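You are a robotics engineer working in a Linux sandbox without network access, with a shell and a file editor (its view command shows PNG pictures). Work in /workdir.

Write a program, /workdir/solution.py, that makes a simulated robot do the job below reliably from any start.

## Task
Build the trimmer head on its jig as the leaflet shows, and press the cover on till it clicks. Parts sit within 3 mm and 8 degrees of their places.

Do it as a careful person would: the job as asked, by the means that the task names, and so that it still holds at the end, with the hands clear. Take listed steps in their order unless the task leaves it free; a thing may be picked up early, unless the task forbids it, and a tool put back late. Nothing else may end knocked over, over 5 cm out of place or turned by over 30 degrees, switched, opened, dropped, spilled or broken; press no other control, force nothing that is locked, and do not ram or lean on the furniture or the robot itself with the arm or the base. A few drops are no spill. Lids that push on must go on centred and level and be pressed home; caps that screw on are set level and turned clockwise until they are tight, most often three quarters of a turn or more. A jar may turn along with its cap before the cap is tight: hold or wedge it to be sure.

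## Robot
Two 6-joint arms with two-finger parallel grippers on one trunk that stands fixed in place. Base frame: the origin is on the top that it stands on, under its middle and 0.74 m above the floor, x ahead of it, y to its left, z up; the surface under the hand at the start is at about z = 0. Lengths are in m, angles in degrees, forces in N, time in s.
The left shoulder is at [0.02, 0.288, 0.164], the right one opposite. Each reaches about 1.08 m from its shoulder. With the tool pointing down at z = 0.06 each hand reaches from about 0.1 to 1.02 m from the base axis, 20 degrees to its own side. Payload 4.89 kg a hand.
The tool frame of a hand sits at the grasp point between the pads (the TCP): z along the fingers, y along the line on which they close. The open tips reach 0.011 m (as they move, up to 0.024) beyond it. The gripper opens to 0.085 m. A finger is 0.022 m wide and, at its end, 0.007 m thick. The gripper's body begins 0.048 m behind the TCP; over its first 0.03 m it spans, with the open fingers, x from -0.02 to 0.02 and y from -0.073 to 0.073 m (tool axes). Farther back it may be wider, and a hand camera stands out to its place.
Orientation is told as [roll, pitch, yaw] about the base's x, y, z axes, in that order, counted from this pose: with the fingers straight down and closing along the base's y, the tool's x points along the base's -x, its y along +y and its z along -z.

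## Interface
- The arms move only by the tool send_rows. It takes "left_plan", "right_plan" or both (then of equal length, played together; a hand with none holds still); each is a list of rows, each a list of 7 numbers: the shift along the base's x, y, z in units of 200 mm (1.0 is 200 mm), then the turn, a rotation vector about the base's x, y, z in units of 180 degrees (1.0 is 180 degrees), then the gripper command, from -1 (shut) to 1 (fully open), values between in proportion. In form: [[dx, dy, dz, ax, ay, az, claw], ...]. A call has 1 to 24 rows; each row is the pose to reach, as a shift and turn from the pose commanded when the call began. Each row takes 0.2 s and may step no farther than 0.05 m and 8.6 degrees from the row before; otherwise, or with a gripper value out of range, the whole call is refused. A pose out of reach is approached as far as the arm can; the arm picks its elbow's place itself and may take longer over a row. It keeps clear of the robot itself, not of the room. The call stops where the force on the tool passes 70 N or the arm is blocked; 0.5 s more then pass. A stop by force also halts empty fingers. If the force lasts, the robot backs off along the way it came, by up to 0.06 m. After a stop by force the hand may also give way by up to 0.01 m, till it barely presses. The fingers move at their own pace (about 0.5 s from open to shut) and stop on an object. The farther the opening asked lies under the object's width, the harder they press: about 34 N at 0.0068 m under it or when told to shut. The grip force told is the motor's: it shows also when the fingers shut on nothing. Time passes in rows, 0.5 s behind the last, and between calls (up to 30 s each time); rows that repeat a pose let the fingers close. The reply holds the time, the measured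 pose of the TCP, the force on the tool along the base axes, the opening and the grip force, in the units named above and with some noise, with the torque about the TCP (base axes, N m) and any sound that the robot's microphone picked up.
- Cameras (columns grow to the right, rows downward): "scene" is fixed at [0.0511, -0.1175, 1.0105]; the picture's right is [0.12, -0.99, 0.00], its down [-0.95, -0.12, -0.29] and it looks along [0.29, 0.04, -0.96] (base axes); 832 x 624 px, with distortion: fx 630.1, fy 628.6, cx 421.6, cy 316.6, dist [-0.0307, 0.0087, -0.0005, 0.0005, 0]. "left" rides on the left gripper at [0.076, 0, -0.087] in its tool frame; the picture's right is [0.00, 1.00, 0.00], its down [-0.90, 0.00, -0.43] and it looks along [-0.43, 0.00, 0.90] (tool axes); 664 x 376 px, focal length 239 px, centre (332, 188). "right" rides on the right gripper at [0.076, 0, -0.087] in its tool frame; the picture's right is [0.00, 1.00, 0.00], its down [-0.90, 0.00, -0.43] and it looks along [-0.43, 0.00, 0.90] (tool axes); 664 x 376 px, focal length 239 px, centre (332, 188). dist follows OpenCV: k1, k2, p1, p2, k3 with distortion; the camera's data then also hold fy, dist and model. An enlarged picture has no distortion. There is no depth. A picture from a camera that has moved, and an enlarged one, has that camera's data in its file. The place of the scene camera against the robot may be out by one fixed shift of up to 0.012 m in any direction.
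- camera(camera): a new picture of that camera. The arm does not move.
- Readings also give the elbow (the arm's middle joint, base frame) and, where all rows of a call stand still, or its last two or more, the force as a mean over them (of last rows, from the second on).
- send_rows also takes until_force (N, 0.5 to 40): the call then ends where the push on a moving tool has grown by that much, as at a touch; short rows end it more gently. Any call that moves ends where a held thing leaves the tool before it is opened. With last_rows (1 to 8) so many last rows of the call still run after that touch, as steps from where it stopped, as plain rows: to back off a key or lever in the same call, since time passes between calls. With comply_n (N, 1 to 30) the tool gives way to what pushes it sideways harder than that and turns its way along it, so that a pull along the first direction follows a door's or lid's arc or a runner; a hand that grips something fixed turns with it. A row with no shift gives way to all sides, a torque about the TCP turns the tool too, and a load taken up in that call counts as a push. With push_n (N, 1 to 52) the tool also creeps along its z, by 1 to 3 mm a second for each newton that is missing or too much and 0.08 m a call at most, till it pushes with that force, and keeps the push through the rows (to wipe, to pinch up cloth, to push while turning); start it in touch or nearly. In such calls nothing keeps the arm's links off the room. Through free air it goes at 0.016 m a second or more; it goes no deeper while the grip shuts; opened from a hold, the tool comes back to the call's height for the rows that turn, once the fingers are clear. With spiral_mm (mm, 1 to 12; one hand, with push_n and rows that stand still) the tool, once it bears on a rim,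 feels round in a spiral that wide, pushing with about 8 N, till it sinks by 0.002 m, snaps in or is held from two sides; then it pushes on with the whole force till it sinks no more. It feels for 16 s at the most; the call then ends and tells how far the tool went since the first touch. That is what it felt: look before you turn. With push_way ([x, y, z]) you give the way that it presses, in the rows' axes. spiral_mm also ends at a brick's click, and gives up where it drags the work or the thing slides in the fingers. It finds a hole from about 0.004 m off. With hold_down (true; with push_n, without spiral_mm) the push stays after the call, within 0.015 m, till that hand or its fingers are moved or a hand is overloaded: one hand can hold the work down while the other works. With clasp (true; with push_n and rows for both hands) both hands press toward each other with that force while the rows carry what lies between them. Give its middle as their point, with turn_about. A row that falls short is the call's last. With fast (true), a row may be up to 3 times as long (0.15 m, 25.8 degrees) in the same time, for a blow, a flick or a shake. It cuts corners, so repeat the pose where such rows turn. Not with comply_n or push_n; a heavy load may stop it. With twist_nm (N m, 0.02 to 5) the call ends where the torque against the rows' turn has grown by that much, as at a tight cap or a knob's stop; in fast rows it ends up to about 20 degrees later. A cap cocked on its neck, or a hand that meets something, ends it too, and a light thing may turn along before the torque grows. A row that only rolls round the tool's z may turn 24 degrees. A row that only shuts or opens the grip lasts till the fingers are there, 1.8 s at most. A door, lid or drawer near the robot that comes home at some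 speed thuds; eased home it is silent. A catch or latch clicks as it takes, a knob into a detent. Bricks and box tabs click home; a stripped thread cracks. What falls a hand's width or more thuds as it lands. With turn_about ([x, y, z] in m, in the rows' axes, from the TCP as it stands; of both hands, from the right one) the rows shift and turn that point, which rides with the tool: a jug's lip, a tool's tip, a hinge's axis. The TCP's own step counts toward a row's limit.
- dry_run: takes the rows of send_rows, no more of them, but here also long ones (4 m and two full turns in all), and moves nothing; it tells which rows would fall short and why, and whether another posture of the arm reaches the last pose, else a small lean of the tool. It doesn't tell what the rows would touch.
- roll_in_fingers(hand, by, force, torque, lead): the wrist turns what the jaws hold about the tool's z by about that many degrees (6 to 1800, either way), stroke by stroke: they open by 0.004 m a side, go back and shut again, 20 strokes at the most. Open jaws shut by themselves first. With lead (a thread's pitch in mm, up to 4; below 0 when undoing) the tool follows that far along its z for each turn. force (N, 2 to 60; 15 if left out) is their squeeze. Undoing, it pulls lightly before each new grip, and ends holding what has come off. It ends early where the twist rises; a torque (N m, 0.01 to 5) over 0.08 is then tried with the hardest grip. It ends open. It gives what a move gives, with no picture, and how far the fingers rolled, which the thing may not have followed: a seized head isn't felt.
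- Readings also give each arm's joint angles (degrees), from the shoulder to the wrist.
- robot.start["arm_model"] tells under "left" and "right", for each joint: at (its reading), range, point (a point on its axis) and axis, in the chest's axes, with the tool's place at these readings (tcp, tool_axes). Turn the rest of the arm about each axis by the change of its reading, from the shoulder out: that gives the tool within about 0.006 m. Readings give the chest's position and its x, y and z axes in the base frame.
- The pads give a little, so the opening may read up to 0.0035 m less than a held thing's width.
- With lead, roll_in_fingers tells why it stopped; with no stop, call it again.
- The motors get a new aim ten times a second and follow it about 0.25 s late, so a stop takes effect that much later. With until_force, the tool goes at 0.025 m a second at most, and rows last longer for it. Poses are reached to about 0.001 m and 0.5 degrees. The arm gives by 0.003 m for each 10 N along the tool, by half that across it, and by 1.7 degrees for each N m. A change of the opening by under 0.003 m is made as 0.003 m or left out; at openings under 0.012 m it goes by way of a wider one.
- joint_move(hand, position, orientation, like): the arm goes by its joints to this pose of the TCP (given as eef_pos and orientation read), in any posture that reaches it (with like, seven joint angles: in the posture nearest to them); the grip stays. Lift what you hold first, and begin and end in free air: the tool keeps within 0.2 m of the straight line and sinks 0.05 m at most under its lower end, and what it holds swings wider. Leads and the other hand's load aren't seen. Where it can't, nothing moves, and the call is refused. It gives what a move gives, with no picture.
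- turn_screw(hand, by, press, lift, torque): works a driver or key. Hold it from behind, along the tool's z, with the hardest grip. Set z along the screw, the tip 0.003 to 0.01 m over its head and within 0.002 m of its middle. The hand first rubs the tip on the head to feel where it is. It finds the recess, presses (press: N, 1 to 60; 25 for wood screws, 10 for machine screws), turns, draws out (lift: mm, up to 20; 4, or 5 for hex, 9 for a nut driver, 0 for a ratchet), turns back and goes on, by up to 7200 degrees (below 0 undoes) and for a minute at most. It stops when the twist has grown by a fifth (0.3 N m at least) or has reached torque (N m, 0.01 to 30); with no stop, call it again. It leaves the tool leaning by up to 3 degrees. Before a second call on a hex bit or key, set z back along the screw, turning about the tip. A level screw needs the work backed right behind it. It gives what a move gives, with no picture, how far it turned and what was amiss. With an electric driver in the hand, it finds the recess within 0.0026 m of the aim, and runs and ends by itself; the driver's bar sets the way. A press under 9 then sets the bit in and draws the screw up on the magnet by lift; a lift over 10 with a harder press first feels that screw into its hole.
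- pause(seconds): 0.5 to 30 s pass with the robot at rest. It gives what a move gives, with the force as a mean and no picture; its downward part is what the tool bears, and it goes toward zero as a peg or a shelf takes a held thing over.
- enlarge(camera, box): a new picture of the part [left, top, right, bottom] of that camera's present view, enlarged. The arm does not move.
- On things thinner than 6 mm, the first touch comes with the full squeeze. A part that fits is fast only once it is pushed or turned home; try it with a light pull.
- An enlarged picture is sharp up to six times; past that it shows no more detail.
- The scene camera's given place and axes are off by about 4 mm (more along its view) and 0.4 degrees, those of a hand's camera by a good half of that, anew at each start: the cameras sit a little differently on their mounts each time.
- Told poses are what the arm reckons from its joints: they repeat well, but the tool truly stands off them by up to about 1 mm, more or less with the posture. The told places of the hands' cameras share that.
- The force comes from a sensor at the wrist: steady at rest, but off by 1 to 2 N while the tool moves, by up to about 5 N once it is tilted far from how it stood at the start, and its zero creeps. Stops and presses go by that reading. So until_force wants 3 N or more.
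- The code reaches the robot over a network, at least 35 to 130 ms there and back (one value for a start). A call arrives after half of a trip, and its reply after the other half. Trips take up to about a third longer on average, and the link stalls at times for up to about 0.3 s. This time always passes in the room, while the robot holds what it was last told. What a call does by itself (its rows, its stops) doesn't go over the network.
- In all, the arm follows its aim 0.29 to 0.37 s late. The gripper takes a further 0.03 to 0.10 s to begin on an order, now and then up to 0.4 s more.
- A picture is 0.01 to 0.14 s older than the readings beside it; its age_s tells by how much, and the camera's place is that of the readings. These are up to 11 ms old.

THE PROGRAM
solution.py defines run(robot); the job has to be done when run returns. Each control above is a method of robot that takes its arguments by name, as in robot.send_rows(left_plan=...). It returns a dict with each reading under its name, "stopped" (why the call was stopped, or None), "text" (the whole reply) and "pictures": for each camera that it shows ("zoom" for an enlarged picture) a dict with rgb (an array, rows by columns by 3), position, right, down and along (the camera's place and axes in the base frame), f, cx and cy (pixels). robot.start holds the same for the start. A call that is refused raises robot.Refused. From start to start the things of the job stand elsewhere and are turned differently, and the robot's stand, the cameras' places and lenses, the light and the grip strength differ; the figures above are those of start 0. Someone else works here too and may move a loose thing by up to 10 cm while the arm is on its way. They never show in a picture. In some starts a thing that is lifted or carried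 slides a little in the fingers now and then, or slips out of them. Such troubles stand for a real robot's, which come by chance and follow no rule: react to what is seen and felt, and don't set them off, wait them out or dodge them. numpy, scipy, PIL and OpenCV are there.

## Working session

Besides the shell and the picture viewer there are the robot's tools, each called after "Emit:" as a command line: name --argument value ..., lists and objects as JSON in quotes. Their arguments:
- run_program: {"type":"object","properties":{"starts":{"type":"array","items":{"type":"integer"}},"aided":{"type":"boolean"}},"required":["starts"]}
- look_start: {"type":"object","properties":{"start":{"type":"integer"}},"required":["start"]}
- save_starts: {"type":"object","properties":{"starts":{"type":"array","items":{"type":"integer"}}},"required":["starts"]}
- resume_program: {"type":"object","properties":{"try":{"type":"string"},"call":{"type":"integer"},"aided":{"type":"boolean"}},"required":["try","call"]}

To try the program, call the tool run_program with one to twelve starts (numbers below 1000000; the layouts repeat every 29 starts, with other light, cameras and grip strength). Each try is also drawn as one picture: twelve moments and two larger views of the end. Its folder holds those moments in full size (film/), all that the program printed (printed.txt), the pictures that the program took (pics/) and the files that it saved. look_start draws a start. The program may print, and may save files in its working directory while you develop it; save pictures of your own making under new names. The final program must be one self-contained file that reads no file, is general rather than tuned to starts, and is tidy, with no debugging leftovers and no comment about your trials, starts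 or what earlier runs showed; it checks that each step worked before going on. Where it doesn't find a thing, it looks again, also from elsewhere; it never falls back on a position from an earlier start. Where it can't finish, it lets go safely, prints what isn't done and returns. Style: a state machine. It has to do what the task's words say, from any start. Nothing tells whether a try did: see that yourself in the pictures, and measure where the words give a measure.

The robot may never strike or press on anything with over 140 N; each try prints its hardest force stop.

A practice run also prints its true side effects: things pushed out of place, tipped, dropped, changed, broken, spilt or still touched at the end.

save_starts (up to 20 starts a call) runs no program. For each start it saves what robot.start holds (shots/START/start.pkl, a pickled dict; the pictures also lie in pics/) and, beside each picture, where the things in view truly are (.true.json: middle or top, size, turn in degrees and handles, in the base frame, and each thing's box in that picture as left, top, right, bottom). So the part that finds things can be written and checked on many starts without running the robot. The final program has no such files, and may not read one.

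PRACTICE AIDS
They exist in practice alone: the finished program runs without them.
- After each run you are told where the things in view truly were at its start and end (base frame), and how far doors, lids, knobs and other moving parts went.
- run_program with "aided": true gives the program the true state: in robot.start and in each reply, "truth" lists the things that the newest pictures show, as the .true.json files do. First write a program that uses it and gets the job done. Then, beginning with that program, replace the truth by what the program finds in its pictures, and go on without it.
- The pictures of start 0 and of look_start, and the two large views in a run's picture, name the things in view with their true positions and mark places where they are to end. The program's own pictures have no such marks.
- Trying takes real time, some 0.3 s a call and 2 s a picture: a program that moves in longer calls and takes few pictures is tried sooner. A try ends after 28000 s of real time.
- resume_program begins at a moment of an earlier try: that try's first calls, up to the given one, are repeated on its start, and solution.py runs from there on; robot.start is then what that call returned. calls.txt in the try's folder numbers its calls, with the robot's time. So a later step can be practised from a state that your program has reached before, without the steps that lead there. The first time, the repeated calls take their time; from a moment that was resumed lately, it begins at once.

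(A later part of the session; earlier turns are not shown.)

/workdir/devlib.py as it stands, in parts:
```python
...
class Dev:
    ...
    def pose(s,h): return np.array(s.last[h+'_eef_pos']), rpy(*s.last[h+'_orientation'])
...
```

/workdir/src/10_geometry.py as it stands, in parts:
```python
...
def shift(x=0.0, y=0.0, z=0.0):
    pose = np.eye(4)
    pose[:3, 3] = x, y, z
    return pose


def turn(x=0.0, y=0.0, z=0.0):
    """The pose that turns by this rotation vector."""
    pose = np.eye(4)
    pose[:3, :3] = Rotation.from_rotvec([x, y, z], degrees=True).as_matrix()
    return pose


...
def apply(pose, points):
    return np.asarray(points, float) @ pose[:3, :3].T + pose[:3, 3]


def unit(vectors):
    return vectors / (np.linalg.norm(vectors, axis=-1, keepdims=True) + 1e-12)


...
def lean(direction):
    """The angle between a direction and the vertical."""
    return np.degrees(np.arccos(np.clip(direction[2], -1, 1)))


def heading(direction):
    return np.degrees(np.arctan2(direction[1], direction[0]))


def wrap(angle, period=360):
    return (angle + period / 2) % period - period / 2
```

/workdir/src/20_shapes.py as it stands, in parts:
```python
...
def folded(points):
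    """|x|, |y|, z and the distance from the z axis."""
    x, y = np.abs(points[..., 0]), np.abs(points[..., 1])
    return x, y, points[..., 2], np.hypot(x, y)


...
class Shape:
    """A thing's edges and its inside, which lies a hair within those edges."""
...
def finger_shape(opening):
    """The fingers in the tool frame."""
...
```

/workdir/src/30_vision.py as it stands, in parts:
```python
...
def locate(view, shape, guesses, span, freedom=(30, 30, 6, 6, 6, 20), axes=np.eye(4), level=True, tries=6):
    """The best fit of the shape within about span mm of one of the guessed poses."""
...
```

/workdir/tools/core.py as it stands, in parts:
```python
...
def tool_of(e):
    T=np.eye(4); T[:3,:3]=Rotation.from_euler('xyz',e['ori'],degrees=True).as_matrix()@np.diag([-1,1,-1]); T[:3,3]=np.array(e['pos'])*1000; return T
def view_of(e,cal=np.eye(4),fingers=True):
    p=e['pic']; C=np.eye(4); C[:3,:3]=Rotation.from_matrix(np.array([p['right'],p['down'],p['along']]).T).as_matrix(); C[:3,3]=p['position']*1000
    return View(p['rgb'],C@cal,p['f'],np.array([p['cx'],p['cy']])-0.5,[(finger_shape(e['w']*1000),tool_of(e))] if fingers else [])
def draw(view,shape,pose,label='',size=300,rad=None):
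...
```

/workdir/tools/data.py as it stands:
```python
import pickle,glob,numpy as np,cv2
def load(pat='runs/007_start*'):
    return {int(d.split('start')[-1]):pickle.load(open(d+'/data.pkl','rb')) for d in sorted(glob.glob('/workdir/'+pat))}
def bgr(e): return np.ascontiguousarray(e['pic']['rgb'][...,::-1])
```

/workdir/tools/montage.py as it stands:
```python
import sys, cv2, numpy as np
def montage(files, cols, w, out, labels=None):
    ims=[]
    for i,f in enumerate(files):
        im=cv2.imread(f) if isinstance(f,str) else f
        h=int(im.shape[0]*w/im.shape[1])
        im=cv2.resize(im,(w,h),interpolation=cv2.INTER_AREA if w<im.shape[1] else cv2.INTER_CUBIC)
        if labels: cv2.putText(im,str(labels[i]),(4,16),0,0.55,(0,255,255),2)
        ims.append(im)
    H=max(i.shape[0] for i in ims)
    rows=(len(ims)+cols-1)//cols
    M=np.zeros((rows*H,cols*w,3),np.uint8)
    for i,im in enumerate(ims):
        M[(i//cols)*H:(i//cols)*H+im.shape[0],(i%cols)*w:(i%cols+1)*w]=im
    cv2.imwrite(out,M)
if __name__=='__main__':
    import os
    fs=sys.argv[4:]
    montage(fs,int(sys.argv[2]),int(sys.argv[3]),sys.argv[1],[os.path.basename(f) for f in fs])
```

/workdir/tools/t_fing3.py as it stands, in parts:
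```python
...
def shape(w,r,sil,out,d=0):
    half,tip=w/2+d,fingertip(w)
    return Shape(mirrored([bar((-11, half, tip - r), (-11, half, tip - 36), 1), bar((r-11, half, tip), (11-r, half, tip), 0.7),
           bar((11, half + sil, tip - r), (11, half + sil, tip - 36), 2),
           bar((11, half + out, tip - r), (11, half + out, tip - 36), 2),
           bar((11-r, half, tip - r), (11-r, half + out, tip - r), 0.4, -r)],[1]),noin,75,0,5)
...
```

```bash
cd /workdir && cat > tools/t_near.py <<'EOF'
exec(open('/workdir/tools/core.py').read())
import time
D=load(); noin=lambda P:np.zeros(P.shape[:-1],bool)
SH=dict(jig=JIG,housing=HOUSING,eyelet=EYELET,spring=SPRING,spool=SPOOL,knob=KNOB,cover=COVER)
def calib(e):
    v=view_of(e,fingers=False); T=tool_of(e); F=finger_shape(e['w']*1000); F=Shape(F.edges,noin,75,0,5)
    f=locate(v,F,[T@shift(z=z) for z in(-3,0,3)],8,(3,3,3,.25,.25,.25),T,level=False)
    return np.linalg.inv(v.camera)@T@np.linalg.inv(f.pose)@v.camera
rng=np.random.default_rng(0)
names=sys.argv[1].split(','); res={n:[] for n in names}; ims=[]
for s in D:
    cal={e['hand']:calib(e) for e in D[s] if e['tag']=='fingers'}
    for e in D[s]:
        n=e['tag'].split()[-1]
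        if not e['tag'].startswith('near') or n not in names: continue
        T=tool_of(e); t=min([t for t in e['truth'] if t['name'].endswith(n)],key=lambda t:np.hypot(*(np.array(t['centre'][:2])*1000-T[:2,3])))
        c=np.array(t['centre'])*1000; S=SH[n]; v=view_of(e,cal[e['hand']])
        g=c+np.r_[rng.normal(0,3,2),0]
        lying=t['tilt']>60
        if n=='jig': yaws=[-6,0,6]
        elif n=='housing': yaws=np.arange(0,180,10)
        elif n=='eyelet': yaws=np.arange(0,180,10)
        elif n=='spring': yaws=np.arange(0,360,60)
        else: yaws=[0]
        if lying and n=='spring': gs=[shift(*g)@turn(z=h)@turn(y=90)@turn(z=y)@shift(*-S.middle) for h in range(0,180,15) for y in (0,90,180,270)]
        elif lying: gs=[shift(*g)@turn(z=y)@turn(x=90)@shift(*-S.middle) for y in yaws]
        elif n in('cover','spool'): gs=[shift(*g)@turn(*a)@shift(*-S.middle) for a in [(0,0,0)]+[(10*np.cos(k),10*np.sin(k),0) for k in np.radians(np.arange(0,360,60))]]
        else: gs=[shift(*g)@turn(z=y)@shift(*-S.middle) for y in yaws]
        t0=time.process_time()
        fr=(30,30,3,8,8,20) if n in('cover','spool','knob') else (30,30,.3,1,1,60)
        f=locate(v,S,gs,12,fr); dt=time.process_time()-t0
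        m=apply(f.pose,S.middle)
        yaw=wrap(heading(f.pose[:3,0])-t['yaw'],180 if n!='jig' else 90)
        res[n].append([*(m-c),yaw,lean(f.pose[:3,2])-t['tilt'],f.score,dt,e['hand']=='left'])
        ims.append(draw(v,S,f.pose,f'{s} {n} {f.score:.2f}',300))
np.set_printoptions(precision=2,suppress=True,linewidth=200)
for n in names:
    r=np.array(res[n],float); print(n,'mean',r.mean(0),'\n   std',r.std(0),'\n  max',np.abs(r).max(0),'min score',r[:,5].min())
    if len(sys.argv)>2: print(r)
montage(ims[:36],6,301,'scratch/m2.png')
EOF
python tools/t_near.py jig,housing,cover
```

```text
jig mean [-0.03 -0.04 -0.46 -0.05  0.12  0.72  0.11  1.  ] 
   std [0.33 0.27 0.4  0.08 0.04 0.05 0.01 0.  ] 
  max [0.71 0.38 1.3  0.17 0.18 0.77 0.12 1.  ] min score 0.6368149342051865
housing mean [ 0.03 -0.03 -0.37  0.01  0.15  0.68  0.25  1.  ] 
   std [0.37 0.19 0.36 0.29 0.06 0.03 0.02 0.  ] 
  max [0.67 0.38 1.1  0.6  0.24 0.71 0.28 1.  ] min score 0.6355285338495277
cover mean [ 0.28 -0.29 -0.25  0.22  0.02  0.67  0.17  0.  ] 
   std [ 0.4   0.41  0.31 57.67  0.3   0.06  0.01  0.  ] 
  max [ 0.85  0.88  0.81 86.99  0.54  0.78  0.18  0.  ] min score 0.5524594963756364
```

View /workdir/scratch/m2.png

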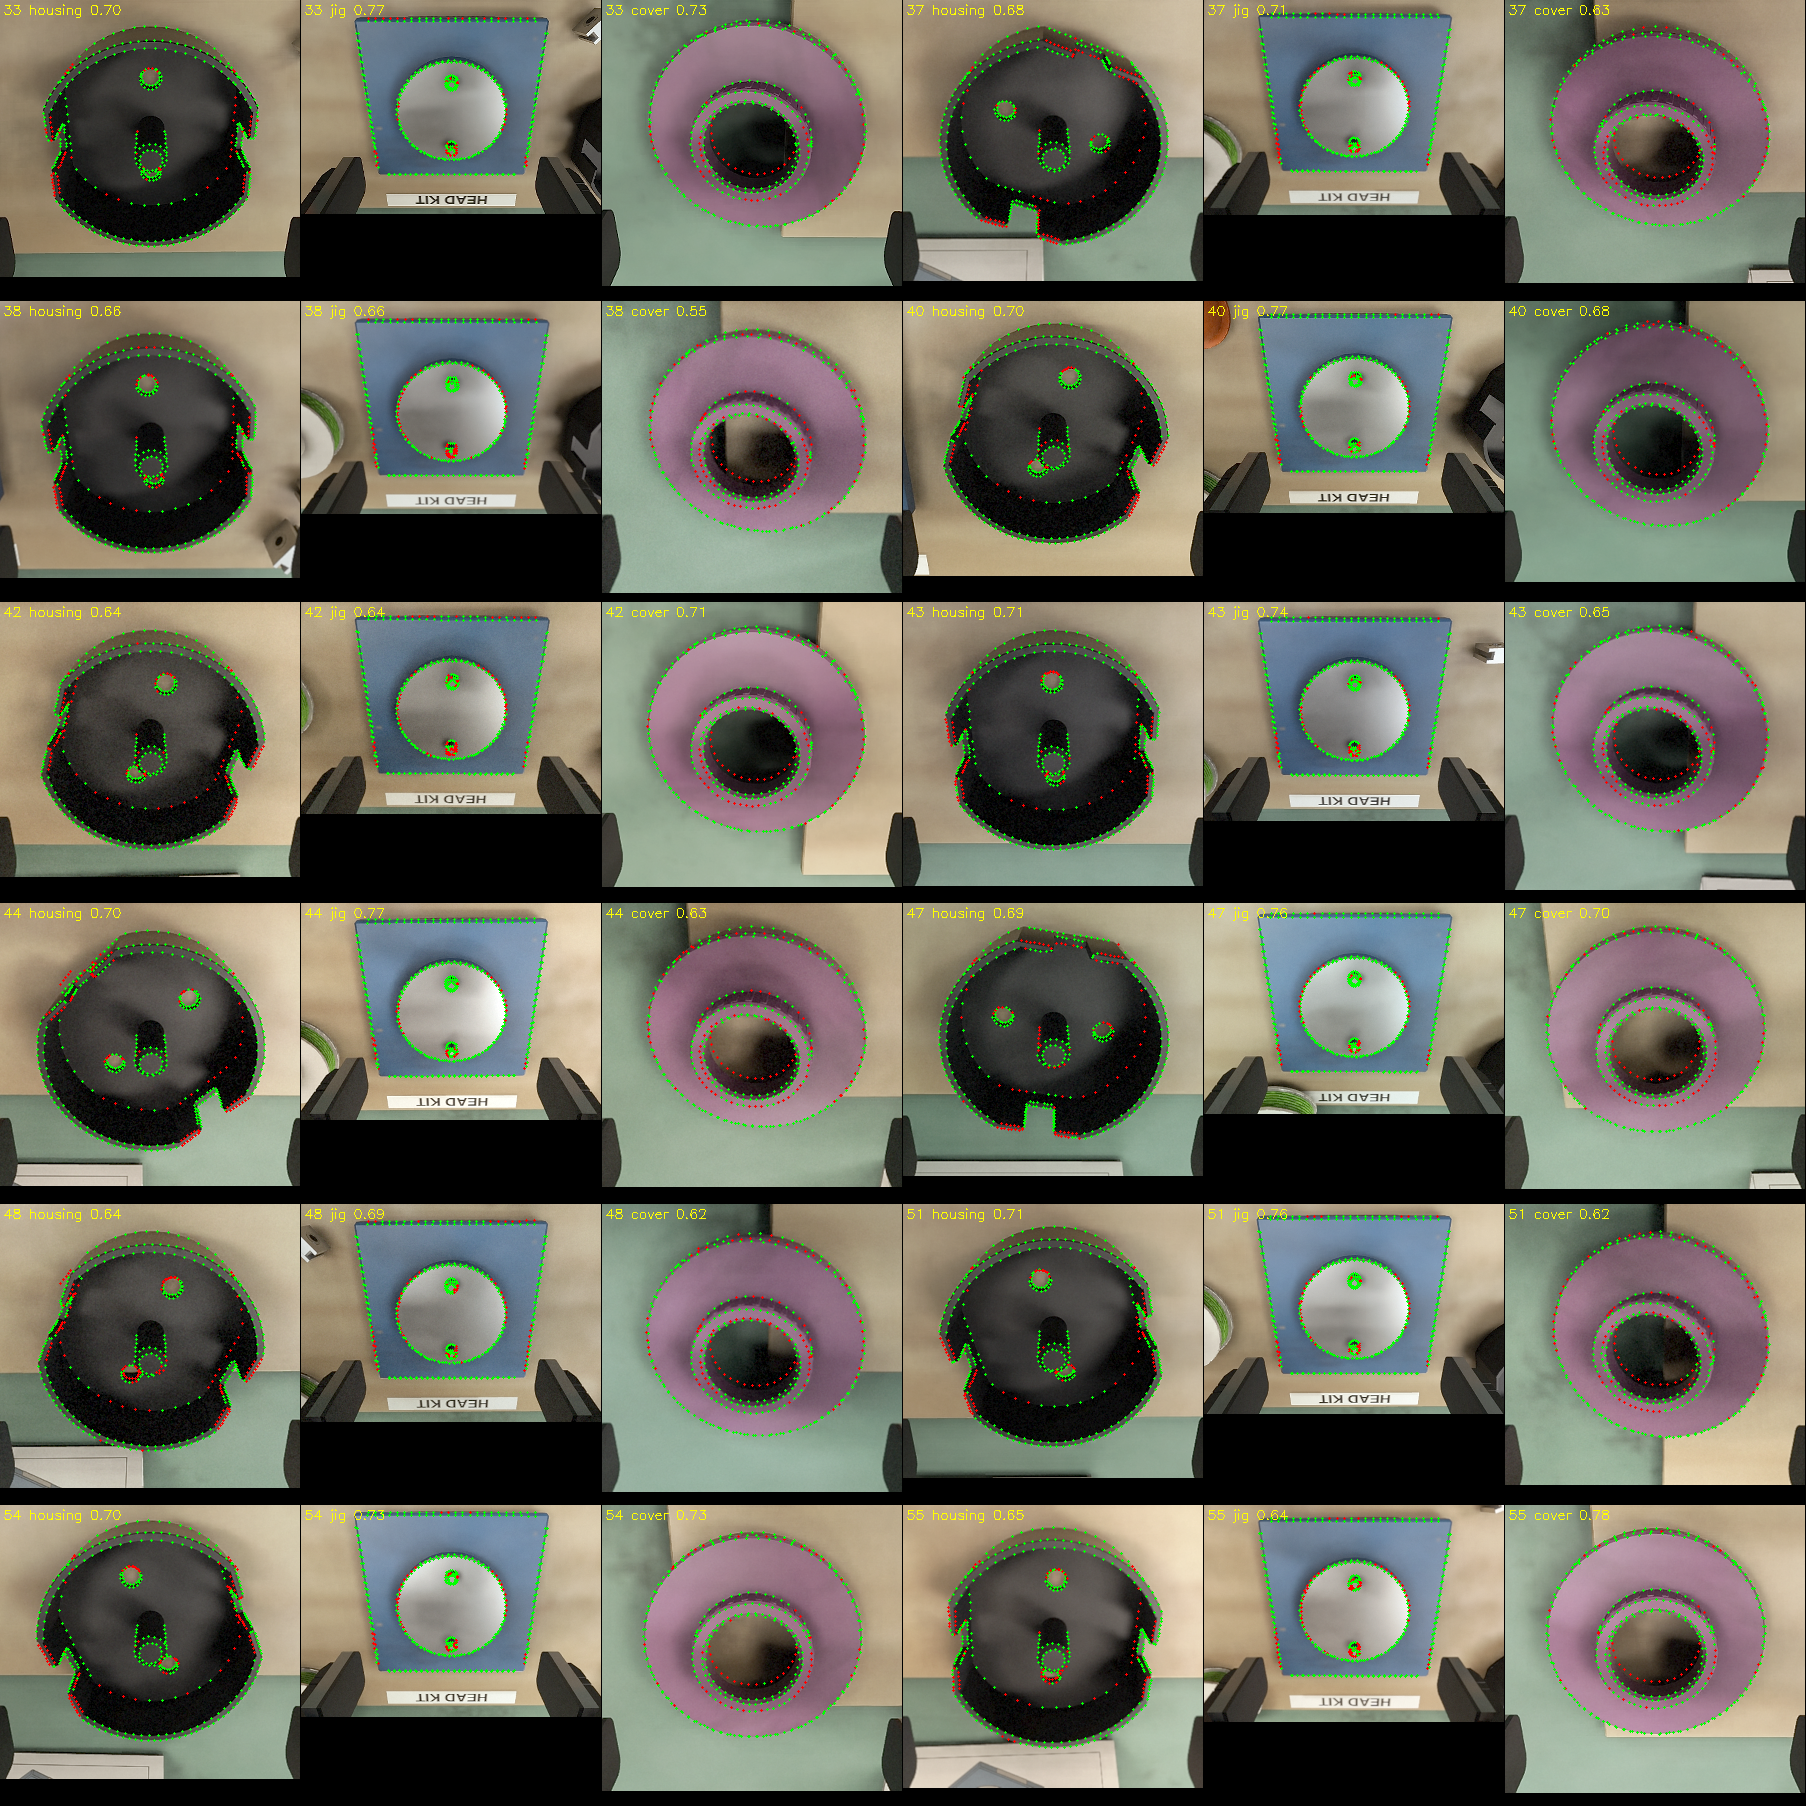

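```bash
cd /workdir && python tools/t_near.py eyelet,spring v && cp scratch/m2.png scratch/m3.png && python tools/t_near.py spool,knob
```

```text
eyelet mean [-0.05 -0.01  0.15 -0.02  0.29  0.75  0.18  1.  ] 
   std [0.4  0.31 0.15 0.35 0.21 0.07 0.01 0.  ] 
  max [0.87 0.65 0.42 0.68 1.05 0.87 0.2  1.  ] min score 0.5646197434840688
[[ 0.42 -0.53  0.42 -0.19  0.18  0.87  0.18  1.  ]
 [ 0.45 -0.25  0.39 -0.13  0.24  0.86  0.18  1.  ]
 [ 0.23 -0.12  0.21  0.43  0.28  0.74  0.17  1.  ]
 [ 0.37 -0.42  0.23  0.34  0.49  0.56  0.16  1.  ]
 [-0.27 -0.26  0.32  0.48  0.18  0.68  0.18  1.  ]
 [ 0.06 -0.32  0.29  0.63  0.41  0.77  0.18  1.  ]
 [ 0.08  0.29  0.23 -0.46  0.16  0.85  0.16  1.  ]
 [ 0.12  0.25 -0.01  0.11  0.43  0.74  0.16  1.  ]
 [ 0.37 -0.06  0.27  0.56  0.2   0.75  0.16  1.  ]
 [ 0.5  -0.18  0.23 -0.13  0.35  0.69  0.16  1.  ]
 [-0.25 -0.06  0.15  0.36  0.39  0.81  0.19  1.  ]
 [ 0.04  0.04  0.22 -0.33  0.35  0.76  0.19  1.  ]
 [ 0.06 -0.35 -0.02 -0.22  0.39  0.76  0.19  1.  ]
 [ 0.3   0.36  0.06 -0.19 -0.03  0.67  0.2   1.  ]
 [-0.87 -0.12 -0.11  0.1   0.12  0.8   0.19  1.  ]
 [-0.6   0.49 -0.02 -0.22  0.17  0.74  0.2   1.  ]
 [-0.12  0.65  0.   -0.33  0.13  0.71  0.2   1.  ]
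 [-0.3   0.54 -0.06 -0.11  0.25  0.73  0.19  1.  ]
 [-0.11  0.15  0.21  0.41  0.1   0.85  0.18  1.  ]
 [ 0.27 -0.24  0.18 -0.68  1.05  0.65  0.2   1.  ]
 [-0.26  0.05  0.2  -0.24  0.15  0.81  0.19  1.  ]
 [-0.16 -0.29  0.15  0.06  0.12  0.78  0.19  1.  ]
 [-0.84 -0.02 -0.09 -0.45  0.33  0.74  0.18  1.  ]
 [-0.8   0.28  0.07 -0.22  0.51  0.7   0.17  1.  ]]
spring mean [ 0.29 -0.16  0.05 30.69  0.31  0.47  0.21  0.  ] 
   std [ 0.54  0.29  0.06 49.58  0.24  0.04  0.1   0.  ] 
  max [ 1.02  0.6   0.17 89.91  0.62  0.53  0.38  0.  ] min score 0.40287721328074116
[[ -0.66  -0.32   0.06  43.54   0.32   0.51   0.14   0.  ]
 [  0.22  -0.35   0.03  -9.29   0.61   0.51   0.12   0.  ]
 [  0.94  -0.15  -0.    40.19   0.27   0.42   0.13   0.  ]
 [  0.73  -0.36   0.17  60.61   0.2    0.53   0.12   0.  ]
 [ -0.05   0.6    0.15  89.91   0.35   0.44   0.36   0.  ]
 [  0.66  -0.18   0.06  89.78   0.29   0.4    0.37   0.  ]
 [  1.02  -0.19   0.01  -9.61   0.37   0.52   0.15   0.  ]
 [  0.91  -0.35  -0.03  54.17   0.3    0.49   0.15   0.  ]
 [  0.31   0.3    0.03 -79.93   0.62   0.46   0.14   0.  ]
 [ -0.3   -0.35   0.07  89.28   0.28   0.49   0.14   0.  ]
 [  0.08  -0.34   0.04  -0.45   0.49   0.42   0.38   0.  ]
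 [ -0.38  -0.22  -0.02   0.05  -0.35   0.42   0.33   0.  ]]
spool mean [ 0.29 -0.18  0.14 -1.69 -0.7   0.69  0.16  0.  ] 
   std [ 0.95  0.4   0.51 58.58  3.09  0.11  0.01  0.  ] 
  max [ 3.19  0.71  1.24 89.89 10.94  0.77  0.17  0.  ] min score 0.3321613922887794
knob mean [ 0.06 -0.17  0.23  1.17  0.14  0.68  0.04  0.  ] 
   std [ 0.49  0.31  0.38 57.68  0.08  0.04  0.    0.  ] 
  max [ 1.22  0.76  1.23 90.    0.38  0.73  0.04  0.  ] min score 0.553025104442735
```

View /workdir/scratch/m3.png

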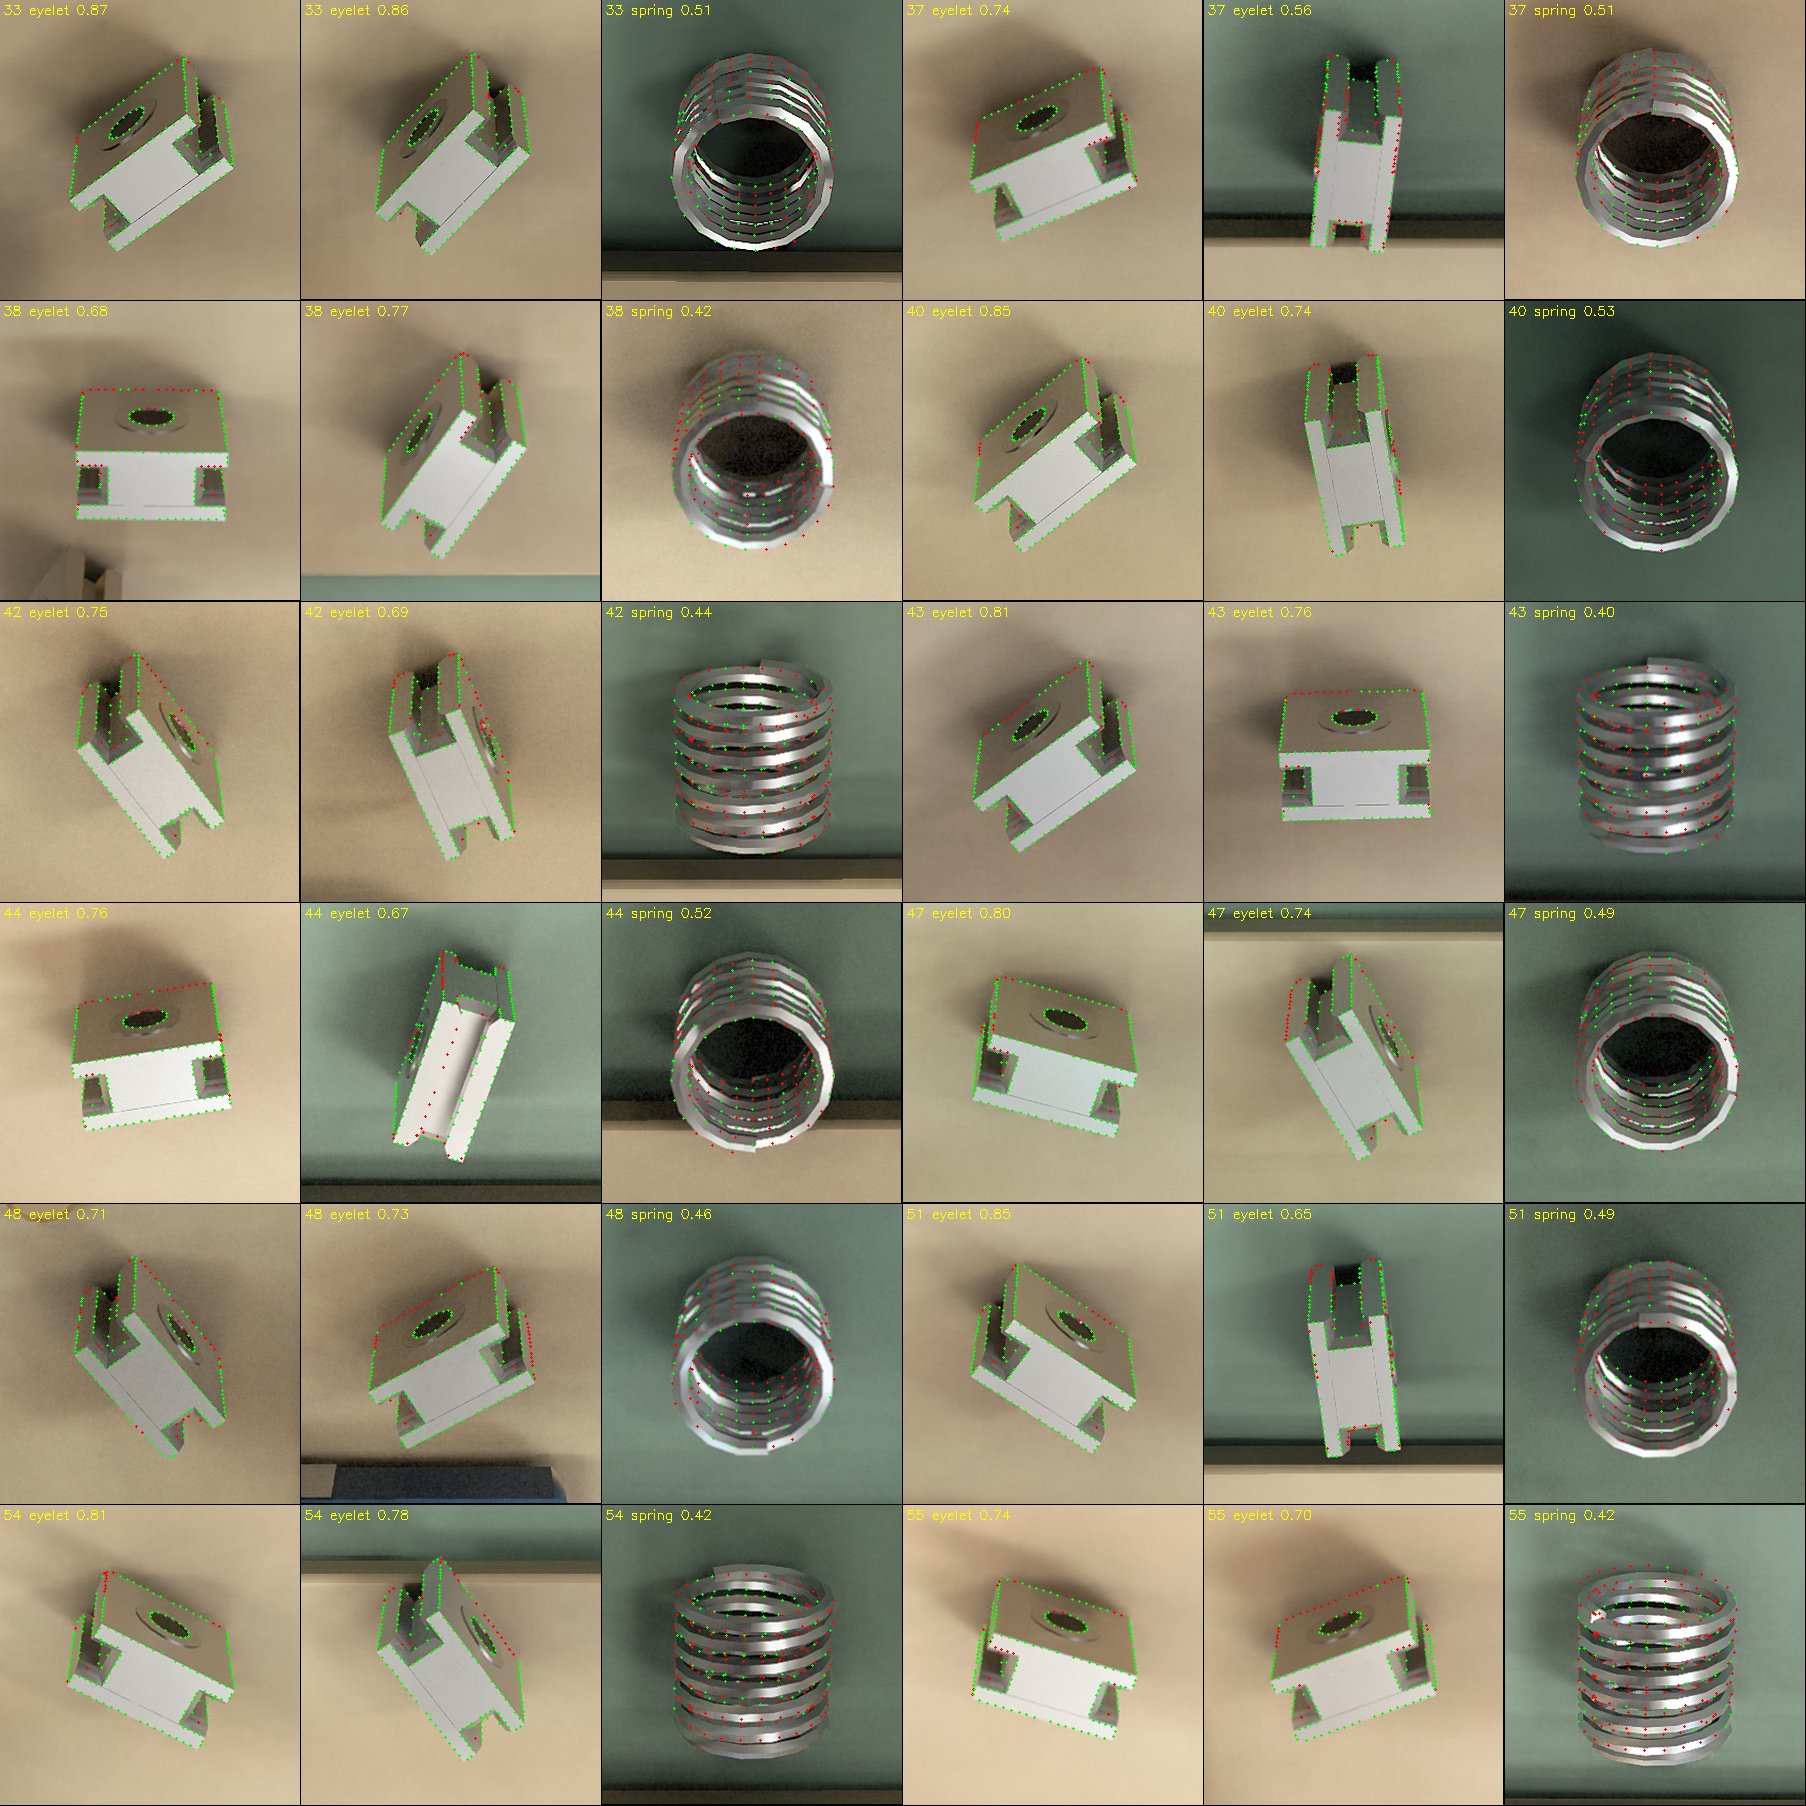

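View /workdir/scratch/m2.png

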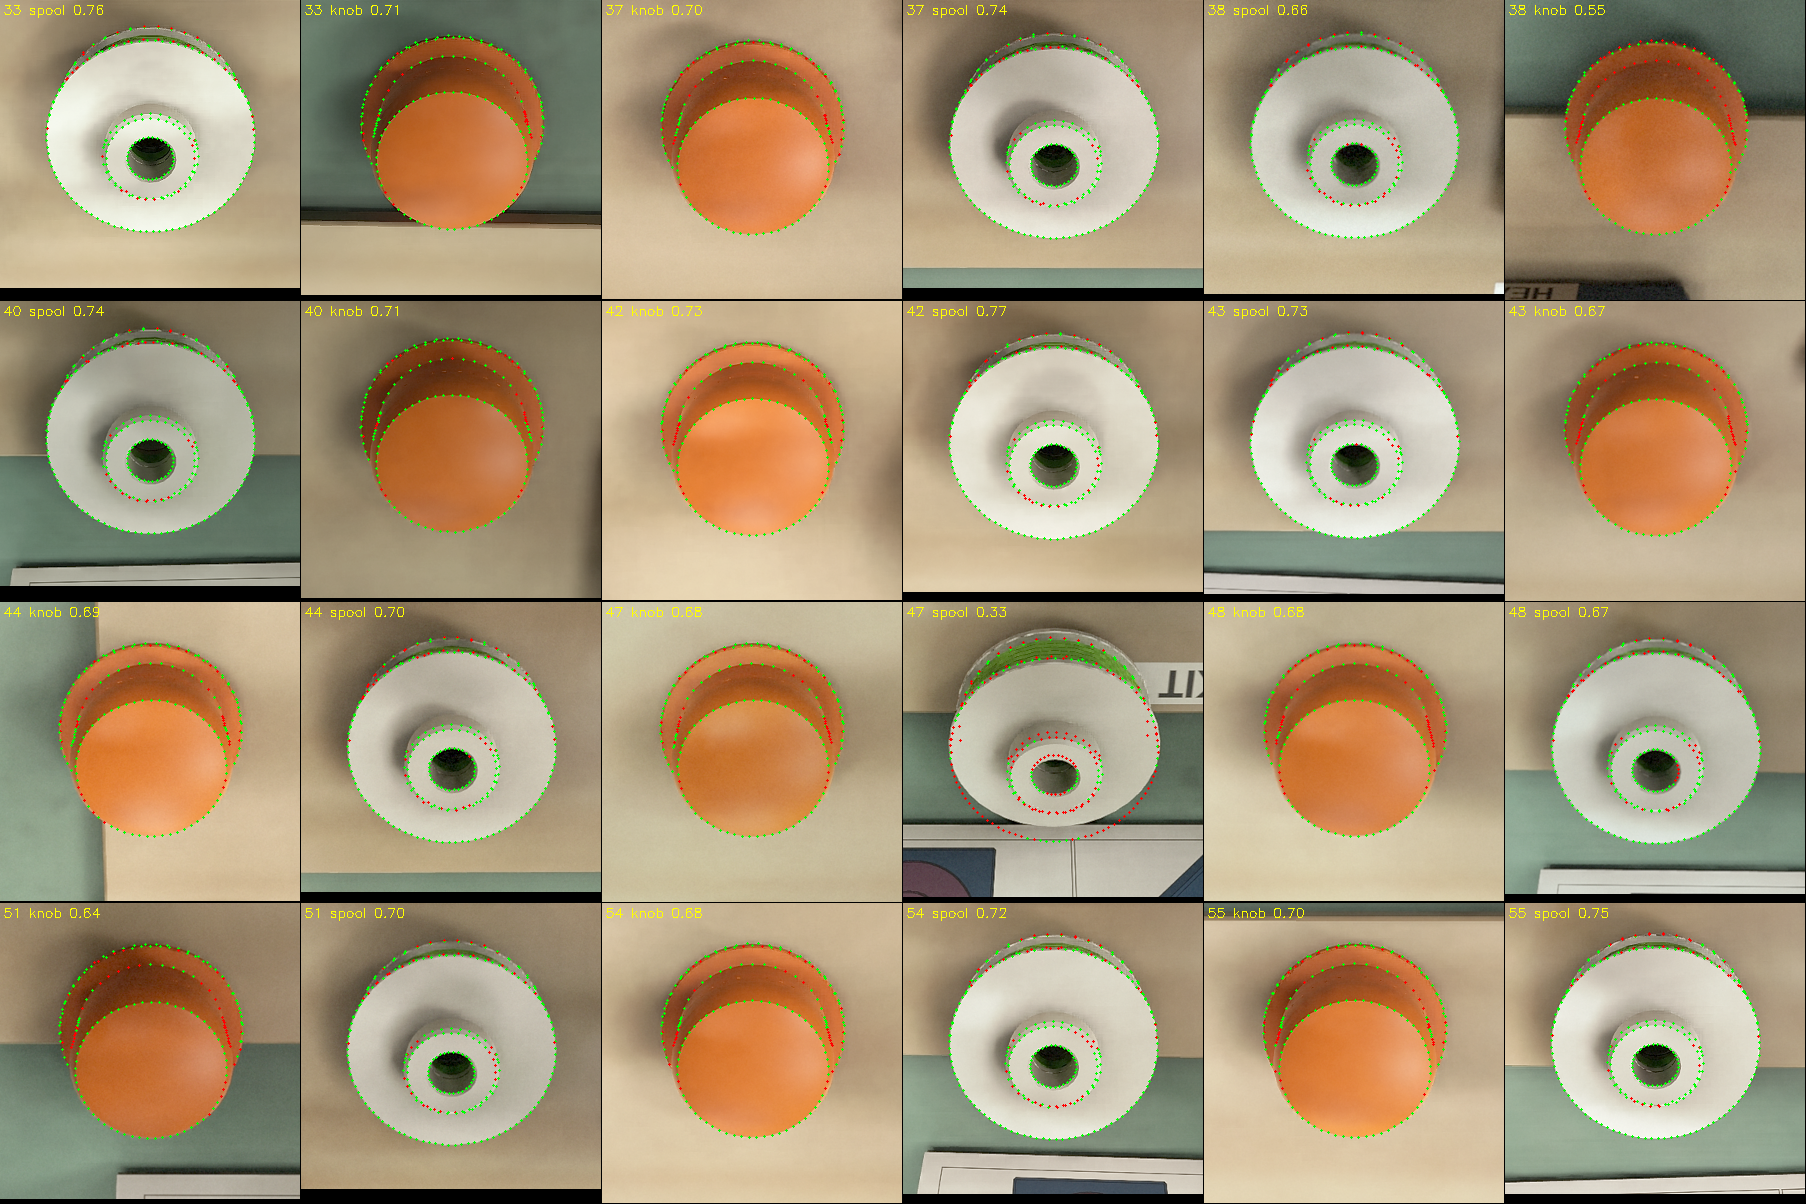

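```bash
cd /workdir && cat > tools/t_spring.py <<'EOF'
exec(open('/workdir/tools/core.py').read())
D=load(); noin=lambda P:np.zeros(P.shape[:-1],bool)
def calib(e):
    v=view_of(e,fingers=False); T=tool_of(e); F=finger_shape(e['w']*1000); F=Shape(F.edges,noin,75,0,5)
    f=locate(v,F,[T@shift(z=z) for z in(-3,0,3)],8,(3,3,3,.25,.25,.25),T,level=False)
    return np.linalg.inv(v.camera)@T@np.linalg.inv(f.pose)@v.camera
def sp(R=9.3,w=1.0,pitch=3.0,z0=1.0,turns=6,hand=1,detail=4):
    angle = np.radians(np.arange(7.5, turns * 360, 15))
    cos, sin, rise = np.cos(angle), hand*np.sin(angle), pitch / (2 * np.pi)
    wire = np.c_[R * cos, R * sin, z0 + rise * angle, unit(np.c_[-R * sin*hand, hand*R * cos, rise + 0 * sin])]
    edges = np.vstack([np.c_[wire, side + 0 * sin] for side in (w, -w)])
    def inside(points):
        _, _, z, r = folded(points)
        phase = z0 + rise * np.arctan2(hand*points[..., 1], points[..., 0])
        nearest = phase + pitch * np.round((z - phase) / pitch)
        return (nearest > z0) & (nearest < z0+pitch*turns) & (np.hypot(r - R, z - nearest) < 0.9*w)
    return Shape(edges, inside, 10.5, 20, detail)
V=[]
for s in D:
    cal={e['hand']:calib(e) for e in D[s] if e['tag']=='fingers'}
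    for e in D[s]:
        if e['tag']=='near spring':
            t=[t for t in e['truth'] if t['name'].endswith('spring')][0]; V.append((s,view_of(e,cal[e['hand']]),t))
def ev(show=False,**k):
    S=sp(**k); res=[]; ims=[]
    for s,v,t in V:
        g=np.array(t['centre'])*1000
        if t['tilt']>60: gs=[shift(*g)@turn(y=90)@turn(z=y)@shift(*-S.middle) for y in range(0,360,45)]
        else: gs=[shift(*g)@turn(z=y)@shift(*-S.middle) for y in range(0,360,45)]
        f=locate(v,S,gs,5,(30,30,.3,1,1,60) if t['tilt']<60 else (30,30,.3,60,1,20))
        res.append([*(apply(f.pose,S.middle)-g),f.score,wrap(heading(f.pose[:3,0])-t['yaw'])])
        if show: ims.append(draw(v,S,f.pose,f'{s} {f.score:.2f}',450))
    r=np.array(res); print(k,r.mean(0)[:4],r.std(0)[:3],r[:,4].round() if show else '')
    if show: montage(ims,4,451,'scratch/m2.png')
np.set_printoptions(precision=3,suppress=True,linewidth=200)
if __name__=='__main__':
    ev(True)
    for k in (dict(hand=-1),dict(R=9.1),dict(R=9.5),dict(w=.9),dict(w=1.1),dict(w=1.2),dict(pitch=2.9,z0=1.3),dict(pitch=3.1,z0=.7),dict(pitch=2.77,turns=6.5),dict(pitch=2.57,turns=7),dict(detail=3),dict(detail=6)): ev(**k)
EOF
python tools/t_spring.py
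```

```text
{} [ 0.279 -0.17   0.029  0.468] [0.605 0.3   0.062] [ -58.  119.    7.  -30. -146.  179.  142.   67. -122.  103.    2.    0.]
{'hand': -1} [ 0.263 -0.301  0.015  0.428] [0.624 0.481 0.053] 
{'R': 9.1} [ 0.583 -0.156  0.043  0.442] [0.851 0.361 0.103] 
{'R': 9.5} [ 0.393 -0.133 -0.082  0.458] [0.512 0.323 0.046] 
{'w': 0.9} [ 0.243 -0.168  0.077  0.448] [0.513 0.295 0.056] 
{'w': 1.1} [ 0.158 -0.157  0.005  0.468] [0.576 0.297 0.038] 
{'w': 1.2} [ 0.056 -0.182 -0.005  0.456] [0.628 0.329 0.051] 
{'pitch': 2.9, 'z0': 1.3} [ 0.188 -0.154  0.05   0.452] [0.941 0.281 0.052] 
{'pitch': 3.1, 'z0': 0.7} [ 0.221 -0.156  0.017  0.48 ] [0.561 0.273 0.036] 
{'pitch': 2.77, 'turns': 6.5} [ 0.144 -0.199  0.047  0.445] [0.666 0.276 0.057] 
{'pitch': 2.57, 'turns': 7} [ 0.27  -0.155 -0.03   0.429] [0.51  0.367 0.07 ] 
{'detail': 3} [-0.004 -0.12   0.008  0.453] [0.61  0.283 0.02 ] 
{'detail': 6} [ 0.234 -0.179  0.104  0.436] [0.634 0.292 0.098] 
```

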